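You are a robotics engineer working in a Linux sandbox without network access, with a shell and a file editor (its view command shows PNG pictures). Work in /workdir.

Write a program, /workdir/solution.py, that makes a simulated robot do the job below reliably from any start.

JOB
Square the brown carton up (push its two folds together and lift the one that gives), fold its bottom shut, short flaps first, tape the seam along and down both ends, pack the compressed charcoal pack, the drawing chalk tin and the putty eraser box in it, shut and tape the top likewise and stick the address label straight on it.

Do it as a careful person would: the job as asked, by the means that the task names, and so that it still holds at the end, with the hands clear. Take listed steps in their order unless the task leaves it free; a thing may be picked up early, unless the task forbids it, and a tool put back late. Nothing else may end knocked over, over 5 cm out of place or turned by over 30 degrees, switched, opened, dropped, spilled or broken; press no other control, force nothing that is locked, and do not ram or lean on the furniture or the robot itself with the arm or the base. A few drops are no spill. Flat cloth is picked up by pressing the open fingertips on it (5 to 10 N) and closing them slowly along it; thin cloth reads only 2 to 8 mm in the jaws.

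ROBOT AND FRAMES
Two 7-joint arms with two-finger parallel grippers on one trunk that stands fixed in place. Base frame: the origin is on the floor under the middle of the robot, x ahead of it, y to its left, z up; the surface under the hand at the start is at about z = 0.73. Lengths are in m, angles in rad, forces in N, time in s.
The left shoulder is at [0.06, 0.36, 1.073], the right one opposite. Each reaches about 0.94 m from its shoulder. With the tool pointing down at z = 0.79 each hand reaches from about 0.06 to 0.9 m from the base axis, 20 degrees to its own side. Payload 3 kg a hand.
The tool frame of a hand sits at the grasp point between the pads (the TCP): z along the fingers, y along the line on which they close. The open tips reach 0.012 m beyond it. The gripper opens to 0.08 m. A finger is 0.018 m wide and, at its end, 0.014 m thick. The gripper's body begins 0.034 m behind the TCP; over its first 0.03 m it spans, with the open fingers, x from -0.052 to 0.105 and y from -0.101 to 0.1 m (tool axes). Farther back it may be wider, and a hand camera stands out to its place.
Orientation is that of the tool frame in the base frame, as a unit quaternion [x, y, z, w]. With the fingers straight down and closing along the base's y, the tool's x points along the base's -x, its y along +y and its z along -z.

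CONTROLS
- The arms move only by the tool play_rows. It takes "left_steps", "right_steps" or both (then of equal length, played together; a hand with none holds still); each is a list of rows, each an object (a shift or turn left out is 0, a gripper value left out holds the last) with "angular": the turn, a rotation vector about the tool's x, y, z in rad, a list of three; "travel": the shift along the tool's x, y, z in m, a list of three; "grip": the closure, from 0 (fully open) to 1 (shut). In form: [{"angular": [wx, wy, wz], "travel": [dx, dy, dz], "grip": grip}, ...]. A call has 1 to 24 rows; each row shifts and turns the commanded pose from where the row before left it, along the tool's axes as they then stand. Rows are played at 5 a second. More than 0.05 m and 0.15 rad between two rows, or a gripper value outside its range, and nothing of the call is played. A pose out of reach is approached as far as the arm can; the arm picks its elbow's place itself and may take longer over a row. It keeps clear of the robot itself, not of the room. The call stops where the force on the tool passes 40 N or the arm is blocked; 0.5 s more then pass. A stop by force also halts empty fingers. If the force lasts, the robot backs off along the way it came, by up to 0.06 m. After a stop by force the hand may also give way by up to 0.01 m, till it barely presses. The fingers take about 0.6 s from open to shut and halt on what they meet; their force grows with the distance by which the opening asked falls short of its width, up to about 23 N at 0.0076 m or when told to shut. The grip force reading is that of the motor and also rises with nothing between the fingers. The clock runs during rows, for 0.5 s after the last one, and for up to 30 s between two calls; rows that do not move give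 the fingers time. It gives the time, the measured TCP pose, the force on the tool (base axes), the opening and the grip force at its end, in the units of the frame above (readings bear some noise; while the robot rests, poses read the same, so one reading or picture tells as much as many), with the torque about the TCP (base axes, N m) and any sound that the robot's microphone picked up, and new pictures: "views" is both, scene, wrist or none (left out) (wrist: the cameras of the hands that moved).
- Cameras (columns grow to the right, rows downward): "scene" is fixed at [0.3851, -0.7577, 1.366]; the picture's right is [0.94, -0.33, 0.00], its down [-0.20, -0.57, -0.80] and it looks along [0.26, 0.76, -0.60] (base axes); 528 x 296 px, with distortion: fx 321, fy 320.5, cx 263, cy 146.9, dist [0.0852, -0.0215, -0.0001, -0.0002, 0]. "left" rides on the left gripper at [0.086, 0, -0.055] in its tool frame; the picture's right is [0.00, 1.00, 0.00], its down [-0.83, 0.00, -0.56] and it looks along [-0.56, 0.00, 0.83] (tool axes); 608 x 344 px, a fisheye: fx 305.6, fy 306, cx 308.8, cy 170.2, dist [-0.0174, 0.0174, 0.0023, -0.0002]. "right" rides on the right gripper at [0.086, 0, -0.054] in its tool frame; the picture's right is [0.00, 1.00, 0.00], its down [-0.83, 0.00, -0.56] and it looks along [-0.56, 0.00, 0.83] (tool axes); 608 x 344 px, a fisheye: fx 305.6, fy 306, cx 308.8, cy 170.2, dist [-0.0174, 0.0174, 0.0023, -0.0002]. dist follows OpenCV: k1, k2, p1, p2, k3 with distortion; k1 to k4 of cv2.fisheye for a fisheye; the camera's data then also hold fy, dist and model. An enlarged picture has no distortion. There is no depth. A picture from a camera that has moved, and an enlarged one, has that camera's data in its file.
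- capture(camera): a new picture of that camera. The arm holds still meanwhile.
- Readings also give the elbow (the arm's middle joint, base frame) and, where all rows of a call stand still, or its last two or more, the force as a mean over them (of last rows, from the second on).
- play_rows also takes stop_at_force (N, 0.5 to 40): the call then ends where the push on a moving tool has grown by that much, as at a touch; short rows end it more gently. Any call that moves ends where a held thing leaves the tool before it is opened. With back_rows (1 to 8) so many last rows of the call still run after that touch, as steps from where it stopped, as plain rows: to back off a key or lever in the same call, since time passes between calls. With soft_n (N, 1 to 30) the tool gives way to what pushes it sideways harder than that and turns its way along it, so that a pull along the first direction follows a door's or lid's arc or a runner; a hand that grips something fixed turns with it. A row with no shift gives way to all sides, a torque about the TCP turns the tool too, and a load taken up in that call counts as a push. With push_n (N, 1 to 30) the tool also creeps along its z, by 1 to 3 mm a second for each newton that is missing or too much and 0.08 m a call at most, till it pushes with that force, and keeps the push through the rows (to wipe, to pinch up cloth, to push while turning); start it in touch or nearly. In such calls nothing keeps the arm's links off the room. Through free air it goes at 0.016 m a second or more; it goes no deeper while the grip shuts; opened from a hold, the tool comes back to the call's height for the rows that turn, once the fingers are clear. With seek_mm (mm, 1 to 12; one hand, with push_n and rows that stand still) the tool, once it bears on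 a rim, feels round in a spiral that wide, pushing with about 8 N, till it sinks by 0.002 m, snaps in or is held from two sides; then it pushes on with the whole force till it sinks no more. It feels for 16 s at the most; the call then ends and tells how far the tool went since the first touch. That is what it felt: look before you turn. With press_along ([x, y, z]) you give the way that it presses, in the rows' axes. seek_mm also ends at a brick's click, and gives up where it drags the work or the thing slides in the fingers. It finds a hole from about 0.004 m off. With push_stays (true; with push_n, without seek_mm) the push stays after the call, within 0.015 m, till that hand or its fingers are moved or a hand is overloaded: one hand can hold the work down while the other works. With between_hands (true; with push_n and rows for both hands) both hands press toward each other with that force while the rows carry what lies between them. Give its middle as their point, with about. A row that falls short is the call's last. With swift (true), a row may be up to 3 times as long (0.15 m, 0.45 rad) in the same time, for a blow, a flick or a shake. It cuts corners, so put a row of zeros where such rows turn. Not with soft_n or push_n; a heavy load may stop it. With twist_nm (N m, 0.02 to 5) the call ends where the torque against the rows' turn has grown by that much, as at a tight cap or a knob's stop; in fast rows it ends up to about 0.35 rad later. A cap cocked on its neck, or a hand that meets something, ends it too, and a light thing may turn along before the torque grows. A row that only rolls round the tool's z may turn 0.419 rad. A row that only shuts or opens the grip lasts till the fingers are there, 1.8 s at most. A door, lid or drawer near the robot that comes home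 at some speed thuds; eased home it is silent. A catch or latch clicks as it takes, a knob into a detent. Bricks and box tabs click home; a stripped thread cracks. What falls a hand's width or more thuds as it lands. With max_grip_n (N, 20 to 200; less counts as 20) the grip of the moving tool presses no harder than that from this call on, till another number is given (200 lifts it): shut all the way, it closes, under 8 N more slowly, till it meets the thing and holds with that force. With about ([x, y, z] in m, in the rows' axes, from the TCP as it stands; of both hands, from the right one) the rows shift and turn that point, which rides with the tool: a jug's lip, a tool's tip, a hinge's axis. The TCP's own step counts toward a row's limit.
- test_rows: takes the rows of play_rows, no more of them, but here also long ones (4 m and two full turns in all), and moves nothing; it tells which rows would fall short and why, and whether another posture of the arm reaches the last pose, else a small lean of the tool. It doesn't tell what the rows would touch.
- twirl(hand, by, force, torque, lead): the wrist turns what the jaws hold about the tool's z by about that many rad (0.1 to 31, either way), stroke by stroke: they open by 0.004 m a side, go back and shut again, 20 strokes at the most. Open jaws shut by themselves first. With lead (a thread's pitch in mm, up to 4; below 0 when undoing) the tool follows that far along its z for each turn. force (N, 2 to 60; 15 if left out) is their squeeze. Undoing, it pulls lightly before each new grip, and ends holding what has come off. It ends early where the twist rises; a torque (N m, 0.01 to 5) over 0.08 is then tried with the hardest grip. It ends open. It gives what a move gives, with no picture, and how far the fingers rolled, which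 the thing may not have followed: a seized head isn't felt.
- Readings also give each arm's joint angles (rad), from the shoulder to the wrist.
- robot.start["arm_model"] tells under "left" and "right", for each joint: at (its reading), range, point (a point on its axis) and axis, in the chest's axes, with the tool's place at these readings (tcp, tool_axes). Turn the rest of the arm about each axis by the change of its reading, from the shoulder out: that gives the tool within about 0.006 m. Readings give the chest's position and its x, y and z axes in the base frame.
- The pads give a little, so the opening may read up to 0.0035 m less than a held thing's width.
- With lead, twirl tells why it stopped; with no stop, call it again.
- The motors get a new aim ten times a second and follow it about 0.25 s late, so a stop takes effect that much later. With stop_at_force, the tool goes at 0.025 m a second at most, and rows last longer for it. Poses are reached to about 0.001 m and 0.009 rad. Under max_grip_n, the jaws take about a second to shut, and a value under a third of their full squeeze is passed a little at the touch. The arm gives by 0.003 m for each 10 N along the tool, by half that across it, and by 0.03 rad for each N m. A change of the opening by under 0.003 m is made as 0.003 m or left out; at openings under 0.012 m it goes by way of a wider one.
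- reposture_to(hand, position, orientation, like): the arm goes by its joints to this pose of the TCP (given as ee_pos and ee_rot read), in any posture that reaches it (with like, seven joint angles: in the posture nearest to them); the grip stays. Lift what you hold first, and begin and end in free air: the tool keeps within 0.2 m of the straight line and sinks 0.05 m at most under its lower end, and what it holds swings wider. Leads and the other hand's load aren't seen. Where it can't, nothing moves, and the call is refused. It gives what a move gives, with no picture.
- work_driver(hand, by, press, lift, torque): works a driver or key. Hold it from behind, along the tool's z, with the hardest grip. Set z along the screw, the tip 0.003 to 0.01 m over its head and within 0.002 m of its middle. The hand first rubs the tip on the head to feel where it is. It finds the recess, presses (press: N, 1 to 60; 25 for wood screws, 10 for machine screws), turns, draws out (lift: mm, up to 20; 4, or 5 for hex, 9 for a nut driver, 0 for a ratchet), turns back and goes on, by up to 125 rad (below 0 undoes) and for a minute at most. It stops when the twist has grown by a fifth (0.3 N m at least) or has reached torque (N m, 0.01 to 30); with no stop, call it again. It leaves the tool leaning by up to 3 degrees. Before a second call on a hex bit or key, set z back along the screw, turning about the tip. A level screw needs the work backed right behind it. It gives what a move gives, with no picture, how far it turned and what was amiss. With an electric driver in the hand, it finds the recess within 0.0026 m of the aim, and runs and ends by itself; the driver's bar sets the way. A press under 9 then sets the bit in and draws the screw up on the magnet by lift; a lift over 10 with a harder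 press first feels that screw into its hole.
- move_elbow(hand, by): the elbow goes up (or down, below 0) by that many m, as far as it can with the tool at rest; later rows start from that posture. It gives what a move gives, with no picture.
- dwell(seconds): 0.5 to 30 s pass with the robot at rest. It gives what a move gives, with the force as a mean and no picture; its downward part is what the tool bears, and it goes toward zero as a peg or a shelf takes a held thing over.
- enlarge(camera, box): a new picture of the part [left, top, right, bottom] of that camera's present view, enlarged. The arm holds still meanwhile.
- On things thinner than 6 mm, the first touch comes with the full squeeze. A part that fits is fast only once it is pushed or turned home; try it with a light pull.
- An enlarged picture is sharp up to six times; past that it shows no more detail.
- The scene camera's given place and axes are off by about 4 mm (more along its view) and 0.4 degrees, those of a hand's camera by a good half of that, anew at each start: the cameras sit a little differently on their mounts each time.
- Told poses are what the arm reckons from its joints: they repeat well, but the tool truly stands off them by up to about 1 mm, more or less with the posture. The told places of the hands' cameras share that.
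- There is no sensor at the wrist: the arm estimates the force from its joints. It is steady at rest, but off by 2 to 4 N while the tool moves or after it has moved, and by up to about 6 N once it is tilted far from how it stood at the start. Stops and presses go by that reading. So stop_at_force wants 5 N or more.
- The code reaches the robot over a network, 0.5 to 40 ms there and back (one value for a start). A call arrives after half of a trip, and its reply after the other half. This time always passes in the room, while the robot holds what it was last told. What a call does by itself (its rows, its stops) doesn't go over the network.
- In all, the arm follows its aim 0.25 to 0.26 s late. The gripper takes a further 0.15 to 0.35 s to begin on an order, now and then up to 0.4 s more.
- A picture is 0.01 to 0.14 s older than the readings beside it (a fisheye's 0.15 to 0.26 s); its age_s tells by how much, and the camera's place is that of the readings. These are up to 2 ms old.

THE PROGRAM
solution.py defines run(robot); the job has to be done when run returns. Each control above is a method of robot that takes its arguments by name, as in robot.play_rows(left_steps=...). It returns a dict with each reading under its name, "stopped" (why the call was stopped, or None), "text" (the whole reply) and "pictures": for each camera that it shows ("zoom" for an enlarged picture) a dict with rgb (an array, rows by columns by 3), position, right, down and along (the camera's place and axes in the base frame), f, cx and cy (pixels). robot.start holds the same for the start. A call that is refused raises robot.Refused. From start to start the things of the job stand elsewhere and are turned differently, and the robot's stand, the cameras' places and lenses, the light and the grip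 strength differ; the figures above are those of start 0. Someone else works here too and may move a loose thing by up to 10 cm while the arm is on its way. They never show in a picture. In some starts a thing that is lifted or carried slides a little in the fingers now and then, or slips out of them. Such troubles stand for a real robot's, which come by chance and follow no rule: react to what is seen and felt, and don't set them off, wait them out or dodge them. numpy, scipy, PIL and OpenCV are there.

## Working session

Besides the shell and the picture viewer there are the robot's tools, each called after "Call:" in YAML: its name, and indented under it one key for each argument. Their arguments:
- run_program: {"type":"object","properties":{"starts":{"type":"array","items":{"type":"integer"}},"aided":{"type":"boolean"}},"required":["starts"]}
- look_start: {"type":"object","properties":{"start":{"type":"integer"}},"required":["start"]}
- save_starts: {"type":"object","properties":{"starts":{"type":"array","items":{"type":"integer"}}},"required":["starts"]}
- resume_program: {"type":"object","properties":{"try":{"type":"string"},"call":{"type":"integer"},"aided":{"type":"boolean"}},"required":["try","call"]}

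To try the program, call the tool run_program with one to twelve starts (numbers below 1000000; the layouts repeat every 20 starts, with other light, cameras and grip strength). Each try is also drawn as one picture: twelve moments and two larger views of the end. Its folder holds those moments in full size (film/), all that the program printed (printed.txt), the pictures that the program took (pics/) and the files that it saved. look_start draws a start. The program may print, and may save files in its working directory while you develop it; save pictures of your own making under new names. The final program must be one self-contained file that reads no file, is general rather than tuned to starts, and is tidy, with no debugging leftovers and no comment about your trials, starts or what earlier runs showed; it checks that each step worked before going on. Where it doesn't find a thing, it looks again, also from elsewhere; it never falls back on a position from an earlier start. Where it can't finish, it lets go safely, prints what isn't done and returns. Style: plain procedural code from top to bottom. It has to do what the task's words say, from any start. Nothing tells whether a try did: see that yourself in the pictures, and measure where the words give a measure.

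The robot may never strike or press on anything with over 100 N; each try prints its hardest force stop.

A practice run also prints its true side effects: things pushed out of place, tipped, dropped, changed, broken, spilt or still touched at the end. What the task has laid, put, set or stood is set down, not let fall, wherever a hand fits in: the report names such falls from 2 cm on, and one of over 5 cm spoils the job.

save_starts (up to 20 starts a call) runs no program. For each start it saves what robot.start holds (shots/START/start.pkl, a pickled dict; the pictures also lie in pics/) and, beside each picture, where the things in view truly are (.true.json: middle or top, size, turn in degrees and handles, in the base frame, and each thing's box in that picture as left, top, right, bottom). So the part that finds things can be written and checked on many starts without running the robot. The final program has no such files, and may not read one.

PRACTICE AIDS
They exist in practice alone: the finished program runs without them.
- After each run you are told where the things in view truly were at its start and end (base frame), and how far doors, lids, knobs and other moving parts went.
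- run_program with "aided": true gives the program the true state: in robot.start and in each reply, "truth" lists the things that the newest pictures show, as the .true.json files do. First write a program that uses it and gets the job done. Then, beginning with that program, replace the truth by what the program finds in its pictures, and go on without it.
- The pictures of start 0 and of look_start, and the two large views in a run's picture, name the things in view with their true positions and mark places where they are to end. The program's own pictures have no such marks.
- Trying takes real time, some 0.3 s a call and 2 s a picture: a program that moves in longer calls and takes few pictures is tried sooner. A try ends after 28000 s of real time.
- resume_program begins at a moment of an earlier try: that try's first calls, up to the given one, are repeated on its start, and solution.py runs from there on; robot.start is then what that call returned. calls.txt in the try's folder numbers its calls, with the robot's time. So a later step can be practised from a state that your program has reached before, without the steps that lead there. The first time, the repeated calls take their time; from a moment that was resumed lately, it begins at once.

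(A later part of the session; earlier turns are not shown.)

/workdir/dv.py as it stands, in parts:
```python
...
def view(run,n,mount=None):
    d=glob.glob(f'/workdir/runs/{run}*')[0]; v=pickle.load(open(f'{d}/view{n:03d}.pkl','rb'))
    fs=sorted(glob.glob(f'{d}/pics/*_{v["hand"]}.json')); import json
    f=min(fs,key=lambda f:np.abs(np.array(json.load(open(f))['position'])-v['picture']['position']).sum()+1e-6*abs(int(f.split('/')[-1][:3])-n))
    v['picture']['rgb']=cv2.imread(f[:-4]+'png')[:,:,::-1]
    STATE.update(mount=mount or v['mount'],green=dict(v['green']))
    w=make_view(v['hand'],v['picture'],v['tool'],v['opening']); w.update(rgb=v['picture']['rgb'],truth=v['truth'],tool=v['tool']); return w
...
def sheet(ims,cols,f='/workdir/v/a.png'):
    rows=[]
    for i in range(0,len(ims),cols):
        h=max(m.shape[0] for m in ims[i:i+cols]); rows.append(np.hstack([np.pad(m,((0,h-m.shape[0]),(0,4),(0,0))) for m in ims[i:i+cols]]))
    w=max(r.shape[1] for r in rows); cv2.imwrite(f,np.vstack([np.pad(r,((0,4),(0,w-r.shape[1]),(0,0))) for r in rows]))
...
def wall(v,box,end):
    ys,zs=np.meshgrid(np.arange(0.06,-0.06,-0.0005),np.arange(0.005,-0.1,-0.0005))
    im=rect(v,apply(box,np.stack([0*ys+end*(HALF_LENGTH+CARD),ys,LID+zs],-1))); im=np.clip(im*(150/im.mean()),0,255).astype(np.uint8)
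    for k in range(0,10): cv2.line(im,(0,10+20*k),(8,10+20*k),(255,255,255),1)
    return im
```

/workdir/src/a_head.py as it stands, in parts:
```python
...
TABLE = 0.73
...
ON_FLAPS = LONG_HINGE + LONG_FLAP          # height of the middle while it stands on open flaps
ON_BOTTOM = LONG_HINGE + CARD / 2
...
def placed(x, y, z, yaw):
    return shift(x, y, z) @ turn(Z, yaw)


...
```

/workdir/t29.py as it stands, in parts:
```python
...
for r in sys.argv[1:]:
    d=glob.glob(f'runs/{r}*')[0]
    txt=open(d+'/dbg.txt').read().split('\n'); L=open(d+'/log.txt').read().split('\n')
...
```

Call:
run_program:
  starts: [220,222,223,225,227,231,233,236]
  aided: true

```text
start 220: the program ran to its end; ended at 466 s after 213 calls; force stops 0; side effects: none; picture: runs/126_start220/film.png
truly, at the start (base frame, m): brown carton middle [0.591, -0.132, 0.732], turned -59.0 degrees; compressed charcoal pack middle [0.611, 0.18, 0.76], turned -89.0 degrees; brown carton inside top [0.557, -0.152, 0.813], turned -59.0 degrees; drawing chalk tin middle [0.521, 0.193, 0.759], turned -89.0 degrees; putty eraser box middle [0.533, 0.079, 0.765], turned 1.0 degrees; address label middle [0.722, 0.11, 0.805], turned -103.0 degrees; order board middle [0.567, 0.149, 0.746], turned -89.0 degrees; brown carton back bottom flap middle [0.6, -0.313, 0.741], turned to 0.0 degrees (shut 90.0, open 0.0); brown carton front bottom flap middle [0.517, -0.176, 0.732], turned to 0.0 degrees (shut 90.0, open 0.0); brown carton left bottom flap middle [0.505, -0.149, 0.738], turned to 0.0 degrees (shut 90.0, open 0.0); brown carton right bottom flap middle [0.619, -0.337, 0.735], turned to -0.0 degrees (shut 90.0, open 0.0); brown carton back wall middle [0.674, -0.268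, 0.741], turned to 178.0 degrees (shut 90.0, open 0.0); label feeder middle [0.747, 0.104, 0.767], turned -103.0 degrees; brown carton left wall middle [0.576, -0.106, 0.738], turned to 2.0 degrees (shut 90.0, open 0.0); brown carton back top flap middle [0.748, -0.223, 0.741], turned to 0.0 degrees (shut 90.0, open 0.0); brown carton front top flap middle [0.665, -0.087, 0.732], turned to 0.0 degrees (shut 90.0, open 0.0)
truly, at the end (base frame, m): brown carton middle [0.61, -0.258, 0.856], turned -1.0 degrees; compressed charcoal pack middle [0.611, 0.18, 0.76], turned -89.0 degrees; brown carton inside top [0.611, -0.176, 0.896], turned -1.0 degrees; drawing chalk tin middle [0.521, 0.193, 0.759], turned -89.0 degrees; putty eraser box middle [0.533, 0.079, 0.765], turned 1.0 degrees; address label middle [0.722, 0.11, 0.805], turned -103.0 degrees; brown carton back bottom flap middle [0.614, -0.129, 0.923], turned to 58.4 degrees (shut 90.0, open 0.0); order board middle [0.567, 0.149, 0.746], turned -89.0 degrees; brown carton back wall middle [0.614, -0.094, 0.856], turned to 91.0 degrees (shut 90.0, open 0.0); brown carton left bottom flap middle [0.541, -0.176, 0.898], turned to 90.0 degrees (shut 90.0, open 0.0); brown carton left wall middle [0.5, -0.175, 0.856], turned to 89.0 degrees (shut 90.0, open 0.0); brown carton front bottom flap middle [0.61, -0.225, 0.927], turned to 52.7 degrees (shut 90.0, open 0.0); label feeder middle [0.747, 0.104, 0.767], turned -103.0 degrees; brown carton back top flap middle [0.614, -0.095, 0.77], turned to 1.3 degrees (shut 90.0, open 0.0); brown carton right bottom flap middle [0.683, -0.176, 0.899], turned to 88.4 degrees (shut 90.0, open 0.0)
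truly, parts that move: brown carton back bottom flap turns from 90 (shut) to 0 (open) degrees: 0 at the start, -2.4 to 89.9 on the way, 58.4 at the end; brown carton front bottom flap turns from 90 (shut) to 0 (open) degrees: 0 at the start, 0 to 90 on the way, 52.7 at the end; brown carton left bottom flap turns from 90 (shut) to 0 (open) degrees: 0 at the start, 0 to 150.9 on the way, 90 at the end; brown carton right bottom flap turns from 90 (shut) to 0 (open) degrees: -0 at the start, -0 to 162.1 on the way, 88.4 at the end; brown carton back wall turns from 90 (shut) to 0 (open) degrees: 178 at the start, 45 to 178 on the way, 91 at the end; brown carton left wall turns from 90 (shut) to 0 (open) degrees: 2 at the start, 2 to 135 on the way, 89 at the end; brown carton back top flap turns from 90 (shut) to 0 (open) degrees: 0 at the start, 0 to 1.3 on the way, 1.3 at the end; brown carton front top flap turns from 90 (shut) to 0 (open) degrees: 0 at the start, 0 to 0.9 on the way, 0.5 at the end
[6 #139] ! plan {'gun': [35, 22, 13]}
[6 #144] ! dropped tape gun [ 0.76 -0.18  1.03]
[6 #145] Trouble: the tape gun slipped out of the jaws
[6 #162] Trouble: the tape gun is not to be seen
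[6 #178] Trouble: the tape gun is not to be seen
[6 #194] Trouble: the tape gun is not to be seen
[6 #210] Trouble: the tape gun is not to be seen
[6 #213] Not done: tape the bottom; lay the tape gun aside; turn the carton over; open the top; pack the charcoal pack; pack the chalk tin; pack the eraser box; fold the 
[6 #213] end #213 t466 cpu 107

start 222: the program ran to its end; ended at 762 s after 396 calls; force stops 0; side effects: none; picture: runs/126_start222/film.png
truly, at the start (base frame, m): brown carton middle [0.698, -0.082, 0.732], turned -92.0 degrees; compressed charcoal pack middle [0.607, 0.13, 0.76], turned 88.0 degrees; brown carton inside top [0.658, -0.081, 0.813], turned -92.0 degrees; drawing chalk tin middle [0.696, 0.112, 0.759], turned 88.0 degrees; putty eraser box middle [0.69, 0.227, 0.765], turned 178.0 degrees; address label middle [0.818, 0.122, 0.805], turned -85.0 degrees; order board middle [0.653, 0.158, 0.746], turned 88.0 degrees; brown carton back bottom flap middle [0.607, -0.24, 0.741], turned to 0.0 degrees (shut 90.0, open 0.0); brown carton front bottom flap middle [0.611, -0.08, 0.732], turned to 0.0 degrees (shut 90.0, open 0.0); brown carton left bottom flap middle [0.616, -0.05, 0.738], turned to 0.0 degrees (shut 90.0, open 0.0); brown carton back wall middle [0.693, -0.242, 0.741], turned to 178.0 degrees (shut 90.0, open 0.0); brown carton left wall middle [0.699, -0.052, 0.738], turned to 2.0 degrees (shut 90.0, open 0.0); label feeder middle [0.844, 0.124, 0.767], turned -85.0 degrees; brown carton back top flap middle [0.78, -0.245, 0.741], turned to 0.0 degrees (shut 90.0, open 0.0); brown carton front top flap middle [0.784, -0.085, 0.732], turned to 0.0 degrees (shut 90.0, open 0.0); brown carton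 left top flap middle [0.781, -0.054, 0.738], turned to 0.0 degrees (shut 90.0, open 0.0)
truly, at the end (base frame, m): brown carton middle [0.643, -0.25, 0.856], turned 4.0 degrees; compressed charcoal pack middle [0.607, 0.13, 0.76], turned 88.0 degrees; brown carton inside top [0.637, -0.169, 0.896], turned 4.0 degrees; drawing chalk tin middle [0.696, 0.112, 0.759], turned 88.0 degrees; putty eraser box middle [0.69, 0.227, 0.765], turned 178.0 degrees; address label middle [0.818, 0.122, 0.805], turned -85.0 degrees; red tape gun middle [0.711, -0.693, 0.759], turned 0.0 degrees; brown carton left bottom flap middle [0.569, -0.176, 0.898], turned to 90.0 degrees (shut 90.0, open 0.0); brown carton back bottom flap middle [0.64, -0.127, 0.902], turned to 90.3 degrees (shut 90.0, open 0.0); brown carton left wall middle [0.529, -0.177, 0.856], turned to 87.6 degrees (shut 90.0, open 0.0); brown carton back wall middle [0.637, -0.087, 0.856], turned to 92.4 degrees (shut 90.0, open 0.0); brown carton front bottom flap middle [0.64, -0.21, 0.902], turned to 90.2 degrees (shut 90.0, open 0.0); brown carton right bottom flap middle [0.711, -0.162, 0.898], turned to 90.8 degrees (shut 90.0, open 0.0); brown carton left top flap middle [0.529, -0.177, 0.774], turned to -0.0 degrees (shut 90.0, open 0.0); brown carton back top flap middle [0.637, -0.087, 0.77], turned to 0.6 degrees (shut 90.0, open 0.0); brown carton right wall middle [0.752, -0.16, 0.856], turned to 87.6 degrees (shut 90.0, open 0.0)
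truly, parts that move: brown carton back bottom flap turns from 90 (shut) to 0 (open) degrees: 0 at the start, -2.4 to 90.3 on the way, 90.3 at the end; brown carton front bottom flap turns from 90 (shut) to 0 (open) degrees: 0 at the start, 0 to 90.3 on the way, 90.2 at the end; brown carton left bottom flap turns from 90 (shut) to 0 (open) degrees: 0 at the start, 0 to 162.4 on the way, 90 at the end; brown carton back wall turns from 90 (shut) to 0 (open) degrees: 178 at the start, 45 to 178 on the way, 92.4 at the end; brown carton left wall turns from 90 (shut) to 0 (open) degrees: 2 at the start, 2 to 135 on the way, 87.6 at the end; brown carton back top flap turns from 90 (shut) to 0 (open) degrees: 0 at the start, -0.3 to 1.2 on the way, 0.6 at the end; brown carton front top flap turns from 90 (shut) to 0 (open) degrees: 0 at the start, 0 to 1.7 on the way, 1.1 at the end; brown carton left top flap turns from 90 (shut) to 0 (open) degrees: 0 at the start, 0 to 0 on the way, -0 at the end
[6 #134] ! plan {'gun': [36, 16, 20]}
[6 #139] ! dropped tape gun [ 0.79 -0.17  1.03]
[6 #140] Trouble: the tape gun slipped out of the jaws
[6 #174] ! dropped tape gun [ 0.71 -0.41  0.95]
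[6 #175] Trouble: the tape gun slipped out of the jaws
[6 #202] ! dropped tape gun [ 0.71 -0.4   0.99]
[6 #203] Trouble: the tape gun slipped out of the jaws
[6 #266] Trouble: the tape does not cover the seam and both ends
[6 #332] Trouble: the tape does not cover the seam and both ends
[8 #396] end #396 t762 cpu 41

start 223: the program ran to its end; ended at 764 s after 373 calls; force stops 0; side effects: none; picture: runs/126_start223/film.png
truly, at the start (base frame, m): brown carton middle [0.541, -0.174, 0.732], turned -82.0 degrees; compressed charcoal pack middle [0.55, 0.145, 0.76], turned -88.0 degrees; brown carton inside top [0.502, -0.18, 0.813], turned -82.0 degrees; drawing chalk tin middle [0.459, 0.157, 0.759], turned -88.0 degrees; putty eraser box middle [0.473, 0.043, 0.765], turned 2.0 degrees; address label middle [0.663, 0.121, 0.805], turned -104.0 degrees; label feeder middle [0.688, 0.115, 0.767], turned -104.0 degrees; brown carton back bottom flap middle [0.478, -0.344, 0.741], turned to 0.0 degrees (shut 90.0, open 0.0); order board middle [0.506, 0.114, 0.746], turned -88.0 degrees; brown carton front bottom flap middle [0.456, -0.186, 0.732], turned to 0.0 degrees (shut 90.0, open 0.0); brown carton back wall middle [0.564, -0.332, 0.741], turned to 178.0 degrees (shut 90.0, open 0.0); brown carton right bottom flap middle [0.486, -0.374, 0.735], turned to -0.0 degrees (shut 90.0, open 0.0); brown carton left bottom flap middle [0.455, -0.156, 0.738], turned to 0.0 degrees (shut 90.0, open 0.0); brown carton right wall middle [0.568, -0.362, 0.735], turned to 2.0 degrees (shut 90.0, open 0.0); brown carton left wall middle [0.537, -0.144, 0.738], turned to 2.0 degrees (shut 90.0, open 0.0); brown carton back top flap middle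 [0.649, -0.32, 0.741], turned to 0.0 degrees (shut 90.0, open 0.0)
truly, at the end (base frame, m): brown carton middle [0.619, -0.291, 0.856], turned 1.0 degrees; compressed charcoal pack middle [0.55, 0.145, 0.76], turned -88.0 degrees; brown carton inside top [0.618, -0.21, 0.896], turned 1.0 degrees; drawing chalk tin middle [0.459, 0.157, 0.759], turned -88.0 degrees; putty eraser box middle [0.473, 0.043, 0.765], turned 2.0 degrees; address label middle [0.663, 0.121, 0.805], turned -104.0 degrees; red tape gun middle [0.561, -0.744, 0.759], turned 0.0 degrees; brown carton left bottom flap middle [0.55, -0.212, 0.898], turned to 90.1 degrees (shut 90.0, open 0.0); brown carton back bottom flap middle [0.624, -0.168, 0.902], turned to 90.3 degrees (shut 90.0, open 0.0); brown carton left wall middle [0.509, -0.21, 0.856], turned to 87.6 degrees (shut 90.0, open 0.0); brown carton back wall middle [0.624, -0.128, 0.856], turned to 92.4 degrees (shut 90.0, open 0.0); brown carton front bottom flap middle [0.618, -0.251, 0.902], turned to 90.2 degrees (shut 90.0, open 0.0); brown carton left top flap middle [0.509, -0.21, 0.774], turned to -0.0 degrees (shut 90.0, open 0.0); brown carton back top flap middle [0.624, -0.128, 0.77], turned to 1.1 degrees (shut 90.0, open 0.0)
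truly, parts that move: brown carton back bottom flap turns from 90 (shut) to 0 (open) degrees: 0 at the start, -2.4 to 90.3 on the way, 90.3 at the end; brown carton front bottom flap turns from 90 (shut) to 0 (open) degrees: 0 at the start, -0.3 to 90.3 on the way, 90.2 at the end; brown carton back wall turns from 90 (shut) to 0 (open) degrees: 178 at the start, 45 to 178 on the way, 92.4 at the end; brown carton right bottom flap turns from 90 (shut) to 0 (open) degrees: -0 at the start, -0 to 151.6 on the way, 91.1 at the end; brown carton left bottom flap turns from 90 (shut) to 0 (open) degrees: 0 at the start, 0 to 149.1 on the way, 90.1 at the end; brown carton right wall turns from 90 (shut) to 0 (open) degrees: 2 at the start, 2 to 135 on the way, 87.6 at the end; brown carton left wall turns from 90 (shut) to 0 (open) degrees: 2 at the start, 2 to 135 on the way, 87.6 at the end; brown carton back top flap turns from 90 (shut) to 0 (open) degrees: 0 at the start, -1 to 11.5 on the way, 1.1 at the end
[6 #140] ! plan {'gun': [24, 18, 20]}
[6 #144] ! dropped tape gun [ 0.71 -0.44  1.06]
[6 #145] Trouble: the tape gun slipped out of the jaws
[6 #209] ! dropped tape gun [ 0.68 -0.45  0.97]
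[6 #210] Trouble: the tape gun slipped out of the jaws
[6 #232] ! dropped tape gun [ 0.7  -0.43  1.04]
[6 #233] Trouble: the tape gun slipped out of the jaws
[8 #373] end #373 t764 cpu 62

start 225: the program ran to its end; ended at 467 s after 231 calls; force stops 0; side effects: none; picture: runs/126_start225/film.png
truly, at the start (base frame, m): brown carton middle [0.684, -0.128, 0.732], turned -107.0 degrees; compressed charcoal pack middle [0.567, 0.132, 0.76], turned 92.0 degrees; brown carton inside top [0.646, -0.116, 0.813], turned -107.0 degrees; drawing chalk tin middle [0.658, 0.12, 0.759], turned 92.0 degrees; putty eraser box middle [0.644, 0.234, 0.765], turned -178.0 degrees; address label middle [0.784, 0.106, 0.805], turned -120.0 degrees; order board middle [0.611, 0.163, 0.746], turned 92.0 degrees; brown carton back wall middle [0.636, -0.281, 0.741], turned to 178.0 degrees (shut 90.0, open 0.0); brown carton back bottom flap middle [0.554, -0.255, 0.741], turned to 0.0 degrees (shut 90.0, open 0.0); brown carton right wall middle [0.627, -0.31, 0.735], turned to 2.0 degrees (shut 90.0, open 0.0); brown carton back top flap middle [0.719, -0.306, 0.741], turned to 0.0 degrees (shut 90.0, open 0.0); brown carton right bottom flap middle [0.549, -0.285, 0.735], turned to -0.0 degrees (shut 90.0, open 0.0); brown carton right top flap middle [0.706, -0.334, 0.735], turned to -0.0 degrees (shut 90.0, open 0.0); brown carton left wall middle [0.693, -0.099, 0.738], turned to 2.0 degrees (shut 90.0, open 0.0); brown carton front bottom flap middle [0.602, -0.102, 0.732], turned to 0.0 degrees (shut 90.0, open 0.0); brown carton front top flap middle [0.766, -0.154, 0.732], turned to 0.0 degrees (shut 90.0, open 0.0)
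truly, at the end (base frame, m): brown carton middle [0.559, -0.496, 0.856], turned -1.0 degrees; compressed charcoal pack middle [0.567, 0.132, 0.76], turned 92.0 degrees; drawing chalk tin middle [0.658, 0.12, 0.759], turned 92.0 degrees; putty eraser box middle [0.644, 0.234, 0.765], turned -178.0 degrees; address label middle [0.784, 0.106, 0.805], turned -120.0 degrees; brown carton front bottom flap middle [0.559, -0.464, 0.926], turned to 53.2 degrees (shut 90.0, open 0.0); brown carton left bottom flap middle [0.491, -0.415, 0.898], turned to 90.0 degrees (shut 90.0, open 0.0); brown carton back bottom flap middle [0.566, -0.365, 0.926], turned to 53.3 degrees (shut 90.0, open 0.0); brown carton left wall middle [0.451, -0.413, 0.856], turned to 87.9 degrees (shut 90.0, open 0.0); brown carton right bottom flap middle [0.634, -0.414, 0.898], turned to 89.9 degrees (shut 90.0, open 0.0); brown carton front top flap middle [0.559, -0.49, 0.77], turned to 8.0 degrees (shut 90.0, open 0.0); brown carton back wall middle [0.566, -0.332, 0.856], turned to 92.1 degrees (shut 90.0, open 0.0); brown carton left top flap middle [0.451, -0.412, 0.774], turned to -0.0 degrees (shut 90.0, open 0.0); order board middle [0.611, 0.163, 0.746], turned 92.0 degrees; brown carton back top flap middle [0.566, -0.332, 0.77], turned to -0.4 degrees (shut 90.0, open 0.0)
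truly, parts that move: brown carton back wall turns from 90 (shut) to 0 (open) degrees: 178 at the start, 45 to 178 on the way, 92.1 at the end; brown carton back bottom flap turns from 90 (shut) to 0 (open) degrees: 0 at the start, -2.4 to 90.3 on the way, 53.3 at the end; brown carton right wall turns from 90 (shut) to 0 (open) degrees: 2 at the start, 2 to 135 on the way, 87.9 at the end; brown carton back top flap turns from 90 (shut) to 0 (open) degrees: 0 at the start, -4.1 to 1.6 on the way, -0.4 at the end; brown carton right bottom flap turns from 90 (shut) to 0 (open) degrees: -0 at the start, -0 to 152.5 on the way, 89.9 at the end; brown carton right top flap turns from 90 (shut) to 0 (open) degrees: -0 at the start, -0 to 1.1 on the way, 0.7 at the end; brown carton left wall turns from 90 (shut) to 0 (open) degrees: 2 at the start, 2 to 135 on the way, 87.9 at the end; brown carton front bottom flap turns from 90 (shut) to 0 (open) degrees: 0 at the start, 0 to 90.3 on the way, 53.2 at the end
[6 #140] ! plan {'gun': [33, 25, 15]}
[6 #145] ! dropped tape gun [ 0.76 -0.16  1.03]
[6 #146] Trouble: the tape gun slipped out of the jaws
[6 #181] Trouble: a pose is out of reach
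[6 #197] Trouble: a pose is out of reach
[6 #212] Trouble: a pose is out of reach
[6 #228] Trouble: a pose is out of reach
[6 #231] Not done: tape the bottom; lay the tape gun aside; turn the carton over; open the top; pack the charcoal pack; pack the chalk tin; pack the eraser box; fold the 
[6 #231] end #231 t467 cpu 49

start 227: the program ran to its end; ended at 727 s after 365 calls; force stops 1, the hardest at 40 N; side effects: none; picture: runs/126_start227/film.png
truly, at the start (base frame, m): brown carton middle [0.543, -0.155, 0.732], turned -90.0 degrees; compressed charcoal pack middle [0.552, 0.13, 0.76], turned -90.0 degrees; brown carton inside top [0.503, -0.155, 0.813], turned -90.0 degrees; drawing chalk tin middle [0.462, 0.145, 0.759], turned -90.0 degrees; putty eraser box middle [0.472, 0.03, 0.765], turned 0.0 degrees; address label middle [0.66, 0.09, 0.805], turned -90.0 degrees; label feeder middle [0.686, 0.09, 0.767], turned -90.0 degrees; brown carton back wall middle [0.543, -0.315, 0.741], turned to 178.0 degrees (shut 90.0, open 0.0); brown carton back top flap middle [0.629, -0.315, 0.741], turned to 0.0 degrees (shut 90.0, open 0.0); order board middle [0.507, 0.1, 0.746], turned -90.0 degrees; brown carton back bottom flap middle [0.457, -0.315, 0.741], turned to 0.0 degrees (shut 90.0, open 0.0); brown carton right bottom flap middle [0.461, -0.345, 0.735], turned to -0.0 degrees (shut 90.0, open 0.0); brown carton front top flap middle [0.629, -0.155, 0.732], turned to 0.0 degrees (shut 90.0, open 0.0); brown carton left wall middle [0.543, -0.125, 0.738], turned to 2.0 degrees (shut 90.0, open 0.0); brown carton left top flap middle [0.625, -0.125, 0.738], turned to 0.0 degrees (shut 90.0, open 0.0); red tape gun middle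 [0.574, -0.546, 0.759], turned 10.0 degrees
truly, at the end (base frame, m): brown carton middle [0.622, -0.297, 0.856], turned 2.0 degrees; compressed charcoal pack middle [0.552, 0.13, 0.76], turned -90.0 degrees; brown carton inside top [0.62, -0.215, 0.896], turned 2.0 degrees; drawing chalk tin middle [0.462, 0.145, 0.759], turned -90.0 degrees; putty eraser box middle [0.472, 0.03, 0.765], turned 0.0 degrees; address label middle [0.66, 0.09, 0.805], turned -90.0 degrees; red tape gun middle [0.562, -0.749, 0.759], turned 0.0 degrees; brown carton left bottom flap middle [0.552, -0.218, 0.898], turned to 90.3 degrees (shut 90.0, open 0.0); brown carton back bottom flap middle [0.625, -0.174, 0.902], turned to 90.3 degrees (shut 90.0, open 0.0); brown carton left wall middle [0.511, -0.218, 0.856], turned to 87.6 degrees (shut 90.0, open 0.0); brown carton back wall middle [0.624, -0.133, 0.856], turned to 92.4 degrees (shut 90.0, open 0.0); brown carton front bottom flap middle [0.621, -0.256, 0.902], turned to 90.2 degrees (shut 90.0, open 0.0); brown carton left top flap middle [0.511, -0.218, 0.774], turned to 0.0 degrees (shut 90.0, open 0.0); brown carton back top flap middle [0.624, -0.133, 0.77], turned to 0.7 degrees (shut 90.0, open 0.0)
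truly, parts that move: brown carton back wall turns from 90 (shut) to 0 (open) degrees: 178 at the start, 45 to 178 on the way, 92.4 at the end; brown carton back top flap turns from 90 (shut) to 0 (open) degrees: 0 at the start, -1.5 to 11.9 on the way, 0.7 at the end; brown carton back bottom flap turns from 90 (shut) to 0 (open) degrees: 0 at the start, -2.5 to 90.3 on the way, 90.3 at the end; brown carton right bottom flap turns from 90 (shut) to 0 (open) degrees: -0 at the start, -0 to 150.2 on the way, 90.3 at the end; brown carton front top flap turns from 90 (shut) to 0 (open) degrees: 0 at the start, -1.3 to 11.5 on the way, 0.9 at the end; brown carton left wall turns from 90 (shut) to 0 (open) degrees: 2 at the start, 2 to 135 on the way, 87.6 at the end; brown carton left top flap turns from 90 (shut) to 0 (open) degrees: 0 at the start, 0 to 0 on the way, 0 at the end; brown carton left bottom flap turns from 90 (shut) to 0 (open) degrees: 0 at the start, 0 to 152.3 on the way, 90.3 at the end
[2 #34] Trouble: stopped in row 18 (right hand): the force on the tool passed its limit at 40 N (the readings are from after the stop); the commanded pose is now the meas
[6 #154] ! plan {'gun': [18, 22, 20]}
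[6 #158] ! dropped tape gun [ 0.68 -0.46  0.95]
[6 #159] Trouble: the tape gun slipped out of the jaws
[6 #186] ! dropped tape gun [ 0.7  -0.45  1.02]
[6 #187] Trouble: the tape gun slipped out of the jaws
[6 #273] ! dropped tape gun [ 0.68 -0.45  0.97]
[6 #274] Trouble: the tape gun slipped out of the jaws
[8 #365] end #365 t727 cpu 42

start 231: the program ran to its end; ended at 158 s after 93 calls; force stops 0; side effects: none; picture: runs/126_start231/film.png
truly, at the start (base frame, m): brown carton middle [0.593, -0.155, 0.732], turned -90.0 degrees; compressed charcoal pack middle [0.589, 0.137, 0.76], turned -89.0 degrees; brown carton inside top [0.553, -0.155, 0.813], turned -90.0 degrees; drawing chalk tin middle [0.499, 0.151, 0.759], turned -89.0 degrees; putty eraser box middle [0.51, 0.036, 0.765], turned 1.0 degrees; address label middle [0.699, 0.034, 0.805], turned -86.0 degrees; order board middle [0.544, 0.106, 0.746], turned -89.0 degrees; brown carton back bottom flap middle [0.507, -0.315, 0.741], turned to 0.0 degrees (shut 90.0, open 0.0); brown carton back wall middle [0.593, -0.315, 0.741], turned to 178.0 degrees (shut 90.0, open 0.0); brown carton right bottom flap middle [0.511, -0.345, 0.735], turned to -0.0 degrees (shut 90.0, open 0.0); brown carton right wall middle [0.593, -0.345, 0.735], turned to 2.0 degrees (shut 90.0, open 0.0); label feeder middle [0.725, 0.035, 0.767], turned -86.0 degrees; brown carton front bottom flap middle [0.507, -0.155, 0.732], turned to 0.0 degrees (shut 90.0, open 0.0); brown carton back top flap middle [0.679, -0.315, 0.741], turned to 0.0 degrees (shut 90.0, open 0.0); brown carton left bottom flap middle [0.511, -0.125, 0.738], turned to 0.0 degrees (shut 90.0, open 0.0); brown carton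 right top flap middle [0.676, -0.345, 0.735], turned to -0.0 degrees (shut 90.0, open 0.0)
truly, at the end (base frame, m): brown carton middle [0.621, -0.317, 0.732], turned -90.0 degrees; compressed charcoal pack middle [0.589, 0.137, 0.76], turned -89.0 degrees; drawing chalk tin middle [0.499, 0.151, 0.759], turned -89.0 degrees; putty eraser box middle [0.51, 0.036, 0.765], turned 1.0 degrees; address label middle [0.699, 0.034, 0.805], turned -86.0 degrees; brown carton back bottom flap middle [0.535, -0.31, 0.895], turned to 0.0 degrees (shut 90.0, open 0.0); brown carton back wall middle [0.621, -0.311, 0.895], turned to 87.9 degrees (shut 90.0, open 0.0); brown carton left bottom flap middle [0.54, -0.202, 0.814], turned to 0.0 degrees (shut 90.0, open 0.0); brown carton right bottom flap middle [0.538, -0.425, 0.814], turned to 0.0 degrees (shut 90.0, open 0.0); brown carton back top flap middle [0.707, -0.312, 0.895], turned to 0.0 degrees (shut 90.0, open 0.0); brown carton left wall middle [0.622, -0.202, 0.814], turned to 92.1 degrees (shut 90.0, open 0.0); brown carton right wall middle [0.62, -0.426, 0.814], turned to 92.1 degrees (shut 90.0, open 0.0); brown carton front bottom flap middle [0.535, -0.316, 0.732], turned to 0.2 degrees (shut 90.0, open 0.0); brown carton left top flap middle [0.704, -0.203, 0.814], turned to 0.0 degrees (shut 90.0, open 0.0); brown carton right top flap middle [0.703, -0.427, 0.814], turned to -0.0 degrees (shut 90.0, open 0.0); brown carton front top flap middle [0.707, -0.318, 0.732], turned to 0.1 degrees (shut 90.0, open 0.0)
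truly, parts that move: brown carton back bottom flap turns from 90 (shut) to 0 (open) degrees: 0 at the start, 0 to 0 on the way, 0 at the end; brown carton back wall turns from 90 (shut) to 0 (open) degrees: 178 at the start, 45 to 178 on the way, 87.9 at the end; brown carton right bottom flap turns from 90 (shut) to 0 (open) degrees: -0 at the start, -0 to -0 on the way, 0 at the end; brown carton right wall turns from 90 (shut) to 0 (open) degrees: 2 at the start, 2 to 135 on the way, 92.1 at the end; brown carton front bottom flap turns from 90 (shut) to 0 (open) degrees: 0 at the start, 0 to 0.2 on the way, 0.2 at the end; brown carton back top flap turns from 90 (shut) to 0 (open) degrees: 0 at the start, 0 to 0 on the way, 0 at the end; brown carton left bottom flap turns from 90 (shut) to 0 (open) degrees: 0 at the start, 0 to 0 on the way, 0 at the end; brown carton right top flap turns from 90 (shut) to 0 (open) degrees: -0 at the start, -0 to -0 on the way, -0 at the end
[3 #66] Trouble: a pose is out of reach
[3 #67] Trouble: a pose is out of reach
[3 #68] Trouble: a pose is out of reach
[3 #69] Trouble: a pose is out of reach
[3 #74] Trouble: a pose is out of reach
[3 #75] Trouble: a pose is out of reach
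[3 #76] Trouble: a pose is out of reach
[3 #77] Trouble: a pose is out of reach
[3 #82] Trouble: a pose is out of reach
[3 #83] Trouble: a pose is out of reach
[3 #84] Trouble: a pose is out of reach
[3 #85] Trouble: a pose is out of reach
[3 #90] Trouble: a pose is out of reach
[3 #91] Trouble: a pose is out of reach
[3 #92] Trouble: a pose is out of reach
[3 #93] Trouble: a pose is out of reach
[3 #93] Not done: stand the carton on end; fold the bottom's short flaps; fold the bottom's long flaps; tape the bottom; lay the tape gun aside; turn the carton over; ope
[3 #93] end #93 t158 cpu 7

start 233: the program ran to its end; ended at 725 s after 363 calls; force stops 0; side effects: none; picture: runs/126_start233/film.png
truly, at the start (base frame, m): brown carton middle [0.54, -0.111, 0.732], turned -78.0 degrees; compressed charcoal pack middle [0.543, 0.183, 0.76], turned -83.0 degrees; brown carton inside top [0.502, -0.12, 0.813], turned -78.0 degrees; drawing chalk tin middle [0.452, 0.187, 0.759], turned -83.0 degrees; putty eraser box middle [0.476, 0.074, 0.765], turned 7.0 degrees; address label middle [0.684, 0.141, 0.805], turned -97.0 degrees; brown carton back top flap middle [0.659, -0.249, 0.741], turned to 0.0 degrees (shut 90.0, open 0.0); brown carton back wall middle [0.575, -0.267, 0.741], turned to 178.0 degrees (shut 90.0, open 0.0); brown carton front top flap middle [0.625, -0.093, 0.732], turned to 0.0 degrees (shut 90.0, open 0.0); brown carton back bottom flap middle [0.49, -0.286, 0.741], turned to 0.0 degrees (shut 90.0, open 0.0); brown carton left top flap middle [0.614, -0.064, 0.738], turned to 0.0 degrees (shut 90.0, open 0.0); brown carton left wall middle [0.534, -0.082, 0.738], turned to 2.0 degrees (shut 90.0, open 0.0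); label feeder middle [0.709, 0.137, 0.767], turned -97.0 degrees; brown carton front bottom flap middle [0.456, -0.13, 0.732], turned to 0.0 degrees (shut 90.0, open 0.0); brown carton left bottom flap middle [0.453, -0.1, 0.738], turned to 0.0 degrees (shut 90.0, open 0.0); order board middle [0.502, 0.148, 0.746], turned -83.0 degrees
truly, at the end (base frame, m): brown carton middle [0.621, -0.259, 0.856], turned 1.0 degrees; compressed charcoal pack middle [0.543, 0.183, 0.76], turned -83.0 degrees; brown carton inside top [0.619, -0.177, 0.896], turned 1.0 degrees; drawing chalk tin middle [0.452, 0.187, 0.759], turned -83.0 degrees; putty eraser box middle [0.476, 0.074, 0.765], turned 7.0 degrees; address label middle [0.684, 0.141, 0.805], turned -97.0 degrees; red tape gun middle [0.563, -0.708, 0.759], turned 0.0 degrees; brown carton left bottom flap middle [0.551, -0.18, 0.898], turned to 90.0 degrees (shut 90.0, open 0.0); brown carton back bottom flap middle [0.625, -0.136, 0.902], turned to 90.3 degrees (shut 90.0, open 0.0); brown carton left wall middle [0.511, -0.179, 0.856], turned to 87.6 degrees (shut 90.0, open 0.0); brown carton back wall middle [0.625, -0.095, 0.856], turned to 92.4 degrees (shut 90.0, open 0.0); brown carton front bottom flap middle [0.62, -0.218, 0.902], turned to 90.1 degrees (shut 90.0, open 0.0); brown carton left top flap middle [0.511, -0.179, 0.774], turned to -0.0 degrees (shut 90.0, open 0.0); brown carton back top flap middle [0.625, -0.096, 0.77], turned to 0.9 degrees (shut 90.0, open 0.0)
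truly, parts that move: brown carton back top flap turns from 90 (shut) to 0 (open) degrees: 0 at the start, -1.4 to 9.1 on the way, 0.9 at the end; brown carton back wall turns from 90 (shut) to 0 (open) degrees: 178 at the start, 45 to 178 on the way, 92.4 at the end; brown carton front top flap turns from 90 (shut) to 0 (open) degrees: 0 at the start, -1.2 to 10.6 on the way, 0.9 at the end; brown carton back bottom flap turns from 90 (shut) to 0 (open) degrees: 0 at the start, -2.4 to 90.3 on the way, 90.3 at the end; brown carton left top flap turns from 90 (shut) to 0 (open) degrees: 0 at the start, 0 to 0 on the way, -0 at the end; brown carton left wall turns from 90 (shut) to 0 (open) degrees: 2 at the start, 2 to 135 on the way, 87.6 at the end; brown carton front bottom flap turns from 90 (shut) to 0 (open) degrees: 0 at the start, 0 to 90.2 on the way, 90.1 at the end; brown carton left bottom flap turns from 90 (shut) to 0 (open) degrees: 0 at the start, 0 to 148.7 on the way, 90 at the end
[6 #142] ! plan {'gun': [14, 18, 23]}
[6 #146] ! dropped tape gun [ 0.66 -0.43  0.88]
[6 #147] Trouble: the tape gun slipped out of the jaws
[6 #169] ! dropped tape gun [ 0.69 -0.4   1.02]
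[6 #170] Trouble: the tape gun slipped out of the jaws
[6 #257] ! dropped tape gun [ 0.7  -0.4   1.02]
[6 #258] Trouble: the tape gun slipped out of the jaws
[8 #363] end #363 t725 cpu 53

start 236: the program ran to its end; ended at 344 s after 188 calls; force stops 0; side effects: none; picture: runs/126_start236/film.png
truly, at the start (base frame, m): brown carton middle [0.644, -0.19, 0.732], turned -70.0 degrees; compressed charcoal pack middle [0.647, 0.13, 0.76], turned -87.0 degrees; brown carton inside top [0.606, -0.203, 0.813], turned -70.0 degrees; drawing chalk tin middle [0.556, 0.14, 0.759], turned -87.0 degrees; putty eraser box middle [0.573, 0.026, 0.765], turned 3.0 degrees; address label middle [0.771, 0.109, 0.805], turned -105.0 degrees; brown carton left bottom flap middle [0.556, -0.189, 0.738], turned to 0.0 degrees (shut 90.0, open 0.0); brown carton front bottom flap middle [0.562, -0.219, 0.732], turned to 0.0 degrees (shut 90.0, open 0.0); brown carton back bottom flap middle [0.616, -0.369, 0.741], turned to 0.0 degrees (shut 90.0, open 0.0); brown carton left wall middle [0.634, -0.161, 0.738], turned to 2.0 degrees (shut 90.0, open 0.0); order board middle [0.604, 0.097, 0.746], turned -87.0 degrees; brown carton right bottom flap middle [0.629, -0.396, 0.735], turned to -0.0 degrees (shut 90.0, open 0.0); brown carton back wall middle [0.697, -0.34, 0.741], turned to 178.0 degrees (shut 90.0, open 0.0); brown carton left top flap middle [0.711, -0.134, 0.738], turned to 0.0 degrees (shut 90.0, open 0.0); brown carton front top flap middle [0.725, -0.161, 0.732], turned to 0.0 degrees (shut 90.0, open 0.0); brown carton back top flap middle [0.778, -0.312, 0.741], turned to 0.0 degrees (shut 90.0, open 0.0)
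truly, at the end (base frame, m): brown carton middle [0.623, -0.314, 0.856], turned 1.0 degrees; compressed charcoal pack middle [0.647, 0.13, 0.76], turned -87.0 degrees; brown carton inside top [0.622, -0.233, 0.896], turned 1.0 degrees; drawing chalk tin middle [0.556, 0.14, 0.759], turned -87.0 degrees; putty eraser box middle [0.573, 0.026, 0.765], turned 3.0 degrees; address label middle [0.771, 0.109, 0.805], turned -105.0 degrees; red tape gun middle [0.664, -0.759, 0.759], turned 0.0 degrees; brown carton left bottom flap middle [0.553, -0.235, 0.898], turned to 90.0 degrees (shut 90.0, open 0.0); brown carton back bottom flap middle [0.626, -0.191, 0.902], turned to 90.3 degrees (shut 90.0, open 0.0); brown carton left wall middle [0.513, -0.234, 0.856], turned to 88.2 degrees (shut 90.0, open 0.0); brown carton back wall middle [0.626, -0.151, 0.856], turned to 91.8 degrees (shut 90.0, open 0.0); brown carton front bottom flap middle [0.623, -0.274, 0.902], turned to 90.2 degrees (shut 90.0, open 0.0); brown carton left top flap middle [0.513, -0.234, 0.774], turned to -0.0 degrees (shut 90.0, open 0.0); brown carton back top flap middle [0.626, -0.151, 0.77], turned to 0.7 degrees (shut 90.0, open 0.0); brown carton right wall middle [0.736, -0.231, 0.856], turned to 88.2 degrees (shut 90.0, open 0.0)
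truly, parts that move: brown carton left bottom flap turns from 90 (shut) to 0 (open) degrees: 0 at the start, 0 to 153.8 on the way, 90 at the end; brown carton front bottom flap turns from 90 (shut) to 0 (open) degrees: 0 at the start, 0 to 90.3 on the way, 90.2 at the end; brown carton back bottom flap turns from 90 (shut) to 0 (open) degrees: 0 at the start, -2.4 to 90.3 on the way, 90.3 at the end; brown carton left wall turns from 90 (shut) to 0 (open) degrees: 2 at the start, 2 to 135 on the way, 88.2 at the end; brown carton right bottom flap turns from 90 (shut) to 0 (open) degrees: -0 at the start, -0 to 154.6 on the way, 90 at the end; brown carton back wall turns from 90 (shut) to 0 (open) degrees: 178 at the start, 45 to 178 on the way, 91.8 at the end; brown carton left top flap turns from 90 (shut) to 0 (open) degrees: 0 at the start, 0 to 0 on the way, -0 at the end; brown carton front top flap turns from 90 (shut) to 0 (open) degrees: 0 at the start, 0 to 1 on the way, 1 at the end
[6 #140] ! plan {'gun': [39, 38, 29]}
[8 #188] end #188 t344 cpu 9
```

```bash
cd /workdir && grep "places" runs/126_start231/dbg.txt; awk '$1>=54 && $1<=70' runs/126_start231/log.txt | grep -v capt | cut -d'|' -f1,2,4 | sed 's/F\[[^]]*\]//g' | cut -c1-290; echo; ./lg 126_start227 30 36; sed -n '/== 6/,/== 7/p' runs/126_start222/dbg.txt | grep "DROOP\|PRESS 0\|GAINS\|Trouble\|snap" | awk '!/GAINS/ || NF<8' | tr '\n' ';' | cut -c1-1500
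```

```text
  places {'flat': (0.62, -0.353), 'folding': (0.59, -0.18), 'taping': (0.62, -0.24), 'packing': (0.56, -0.245), 'turned': (0.575, -0.315), 'aside': (0.655, -0.76)}
54 t90 play square_up:984<<module>:74 | R[0.6218, -0.2875, 0.8619]  o0.0503 E[ 0.25 -0.37  1.34] | 
55 t99 dwel square_up:985<<module>:74 | L[0.6259, 0.0541, 0.9931]  o0.0500 E[0.24 0.3  1.34] R[0.6219, -0.287, 0.8619]  o0.0503 E[ 0.25 -0.37  1.34] | 
56 t103 play square_up:986<<module>:74 | R[0.6199, -0.3993, 0.9074]  o0.0500 E[ 0.22 -0.4   1.35] | 
57 t104 play square_up:987<<module>:74 | R[0.6195, -0.3986, 0.9151]  o0.0500 E[ 0.22 -0.4   1.36] | 
58 t108 play travel:488<look_at:703 | L[0.4693, -0.1733, 1.1081]  o0.0500 E[0.17 0.26 1.36] R[0.4688, -0.4787, 1.108]  o0.0500 E[-0.   -0.33  1.39] | 
61 t110 repo straighten:471<travel:484 | L[0.4695, -0.1735, 1.1086]  o0.0500 E[0.15 0.25 1.37] | 
62 t112 play travel:488<look_at:703 | L[0.4693, -0.1676, 1.1072]  o0.0500 E[0.15 0.25 1.37] R[0.4691, -0.4699, 1.1084]  o0.0500 E[-0.01 -0.33  1.39] | 
65 t115 play travel:488<rest:495 | R[0.4805, -0.5801, 1.0997]  o0.0500 E[ 0.07 -0.35  1.4 ] | 
66 t118 play travel:488<stand_up:1002 | L[0.4611, -0.2907, 1.0499]  o0.0559 E[0.12 0.12 1.28] | left hand out of reach, approached as far as the arm can: row 12 (row 12: the arm would meet the other arm; short by 0.008 m and 0.087 rad)
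67 t119 play let_go:1605<<module>:74 | L[0.4611, -0.2908, 1.0548]  o0.0559 E[0.12 0.12 1.29] R[0.4801, -0.5799, 1.1094]  o0.0500 E[ 0.07 -0.35  1.4 ] | left hand out of reach, approached as far as the arm can: row 1 (row 1: the arm would meet the other arm; short by 0.005 m and 0.0 rad)
68 t120 play let_go:1605<<module>:74 | L[0.4613, -0.2911, 1.0558]  o0.0559 E[0.12 0.12 1.29] R[0.4799, -0.5798, 1.1188]  o0.0500 E[ 0.07 -0.35  1.4 ] | left hand out of reach, approached as far as the arm can: row 1 (row 1: the arm would meet the other arm; short by 0.009 m and 0.0 rad)
69 t121 play let_go:1605<<module>:74 | L[0.4612, -0.2911, 1.0569]  o0.0559 E[0.12 0.12 1.29] R[0.4801, -0.5798, 1.1296]  o0.0500 E[ 0.06 -0.35  1.4 ] | left hand out of reach, approached as far as the arm can: row 1 (row 1: the arm would meet the other arm; short by 0.009 m and 0.0 rad)
70 t124 play travel:488<look_at:703 | L[0.4688, -0.1669, 1.1083]  o0.0559 E[0.15 0.25 1.37] R[0.469, -0.4701, 1.108]  o0.0500 E[-0.   -0.33  1.39] | 

30 t49 straighten:468| L[0.3922,-0.0861,1.0596] F[-0.6,-1.0,-3.5] o0.0800 | lw=2 c[0.543,-0.155,0.732] y-90 t0 | 
31 t51 repo straighten:471| L[0.4802,0.16,1.0998] F[-1.3,-0.9,-0.1] o0.0800 | lw=2 c[0.543,-0.155,0.732] y-90 t0 | 
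32 t55 travel:488| L[0.4801,0.16,1.1001] F[-0.6,0.1,-1.2] o0.0800 R[0.5437,-0.2348,0.7759] F[0.6,1.3,0.8] o0.0800 | lw=2 c[0.543,-0.155,0.732] y-90 t0 | 
33 t57 lay_out_flat:914| R[0.5437,-0.2352,0.755] F[-6.9,-1.1,23.1] o0.0798 | lw=2 c[0.543,-0.155,0.732] y-90 t0 | 
34 t61 lay_out_flat:918| R[0.5556,-0.3328,0.7553] F[-1.3,1.9,3.2] o0.0800 | lw=2 c[0.554,-0.252,0.732] y-89 t0 | stopped in row 18 (right hand): the force on the tool passed its limit at 40 N (the readings are from after the stop)
35 t62 let_go:1605| L[0.4803,0.1601,1.1398] F[-0.4,-0.6,-0.9] o0.0800 R[0.5554,-0.3333,0.794] F[-1.2,1.6,-0.7] o0.0800 | lw=2 c[0.554,-0.252,0.732] y-89 t0 | 
36 t63 repo straighten:471| L[0.4805,0.16,1.0999] F[-0.6,0.0,-1.3] o0.0800 | lw=2 c[0.554,-0.252,0.732] y-89 t0 | 
Trouble: the tape gun slipped out of the jaws;Trouble: the tape gun slipped out of the jaws;Trouble: the tape gun slipped out of the jaws;DROOP 1.0 1.02 0.1;PRESS 0.118 5.3 0.022 31.0;   #250 roll:1221 heard: snap;GAINS [0.44 0.43 0.44 0.41];GAINS [ 0.23 -0.11 -0.09  0.02];Trouble: the tape does not cover the seam and both ends;GAINS [0.41 0.4  0.4  0.38];GAINS [ 0.24 -0.02 -0.09  0.02];DROOP 1.01 1.01 -0.3;PRESS 0.118 4.3 0.022 30.5;PRESS 0.116 4.4 0.0224 31.0;PRESS 0.114 4.9 0.0224 31.0;PRESS 0.112 5.5 0.0227 31.3;   #315 roll:1221 heard: snap;GAINS [0.42 0.41 0.41 0.4 ];GAINS [ 0.15 -0.03  0.02  0.09];Trouble: the tape does not cover the seam and both ends;GAINS [0.43 0.4  0.39 0.38];GAINS [ 0.2  -0.01 -0.    0.08];DROOP 1.01 1.02 -0.3;PRESS 0.118 4.8 0.022 31.3;PRESS 0.116 5.2 0.022 31.1;   #379 roll:1221 heard: snap;GAINS [0.55 0.45 0.41 0.4 ];GAINS [0.21 0.2  0.19 0.14];
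```

```bash
cd /workdir && cat > t39.py <<'E'
from dv import *
import sys,re
ims=[]
for r in sys.argv[1:]:
    d=glob.glob(f'runs/{r}*')[0]; L=open(d+'/dbg.txt').read().split('\n'); LL=open(d+'/log.txt').read().split('\n')
    last=None
    for i,l in enumerate(L):
        m=re.match(r'  fit (\d+) brown (stan|upri) \S+ \((\S+) (\S+) (\S+)\)',l)
        if m: last=m
        if l.startswith('GAINS') and L[i-1].startswith('GAINS') and L[i-2].startswith('GAINS'):
            n=next(int(x.split()[0]) for x in LL if x and int(x.split()[0])>int(last.group(1))+1 and ' capt ' in x)
            v=view(r,n); box=placed(float(last.group(3)),float(last.group(4)),TABLE+(ON_FLAPS if last.group(2)=='stan' else ON_BOTTOM),float(last.group(5)))
            a=wall(v,box,1); b=cv2.resize(np.ascontiguousarray(v['rgb'][:,:,::-1]),(371,210)); cv2.putText(a,f'{r[-3:]} {n}',(12,200),0,0.6,(0,255,255),1); ims.append(np.hstack([a[:210],b]))
sheet(ims,3)
E
python3 t39.py 126_start222 125_start134
```

```text
(no output)
```

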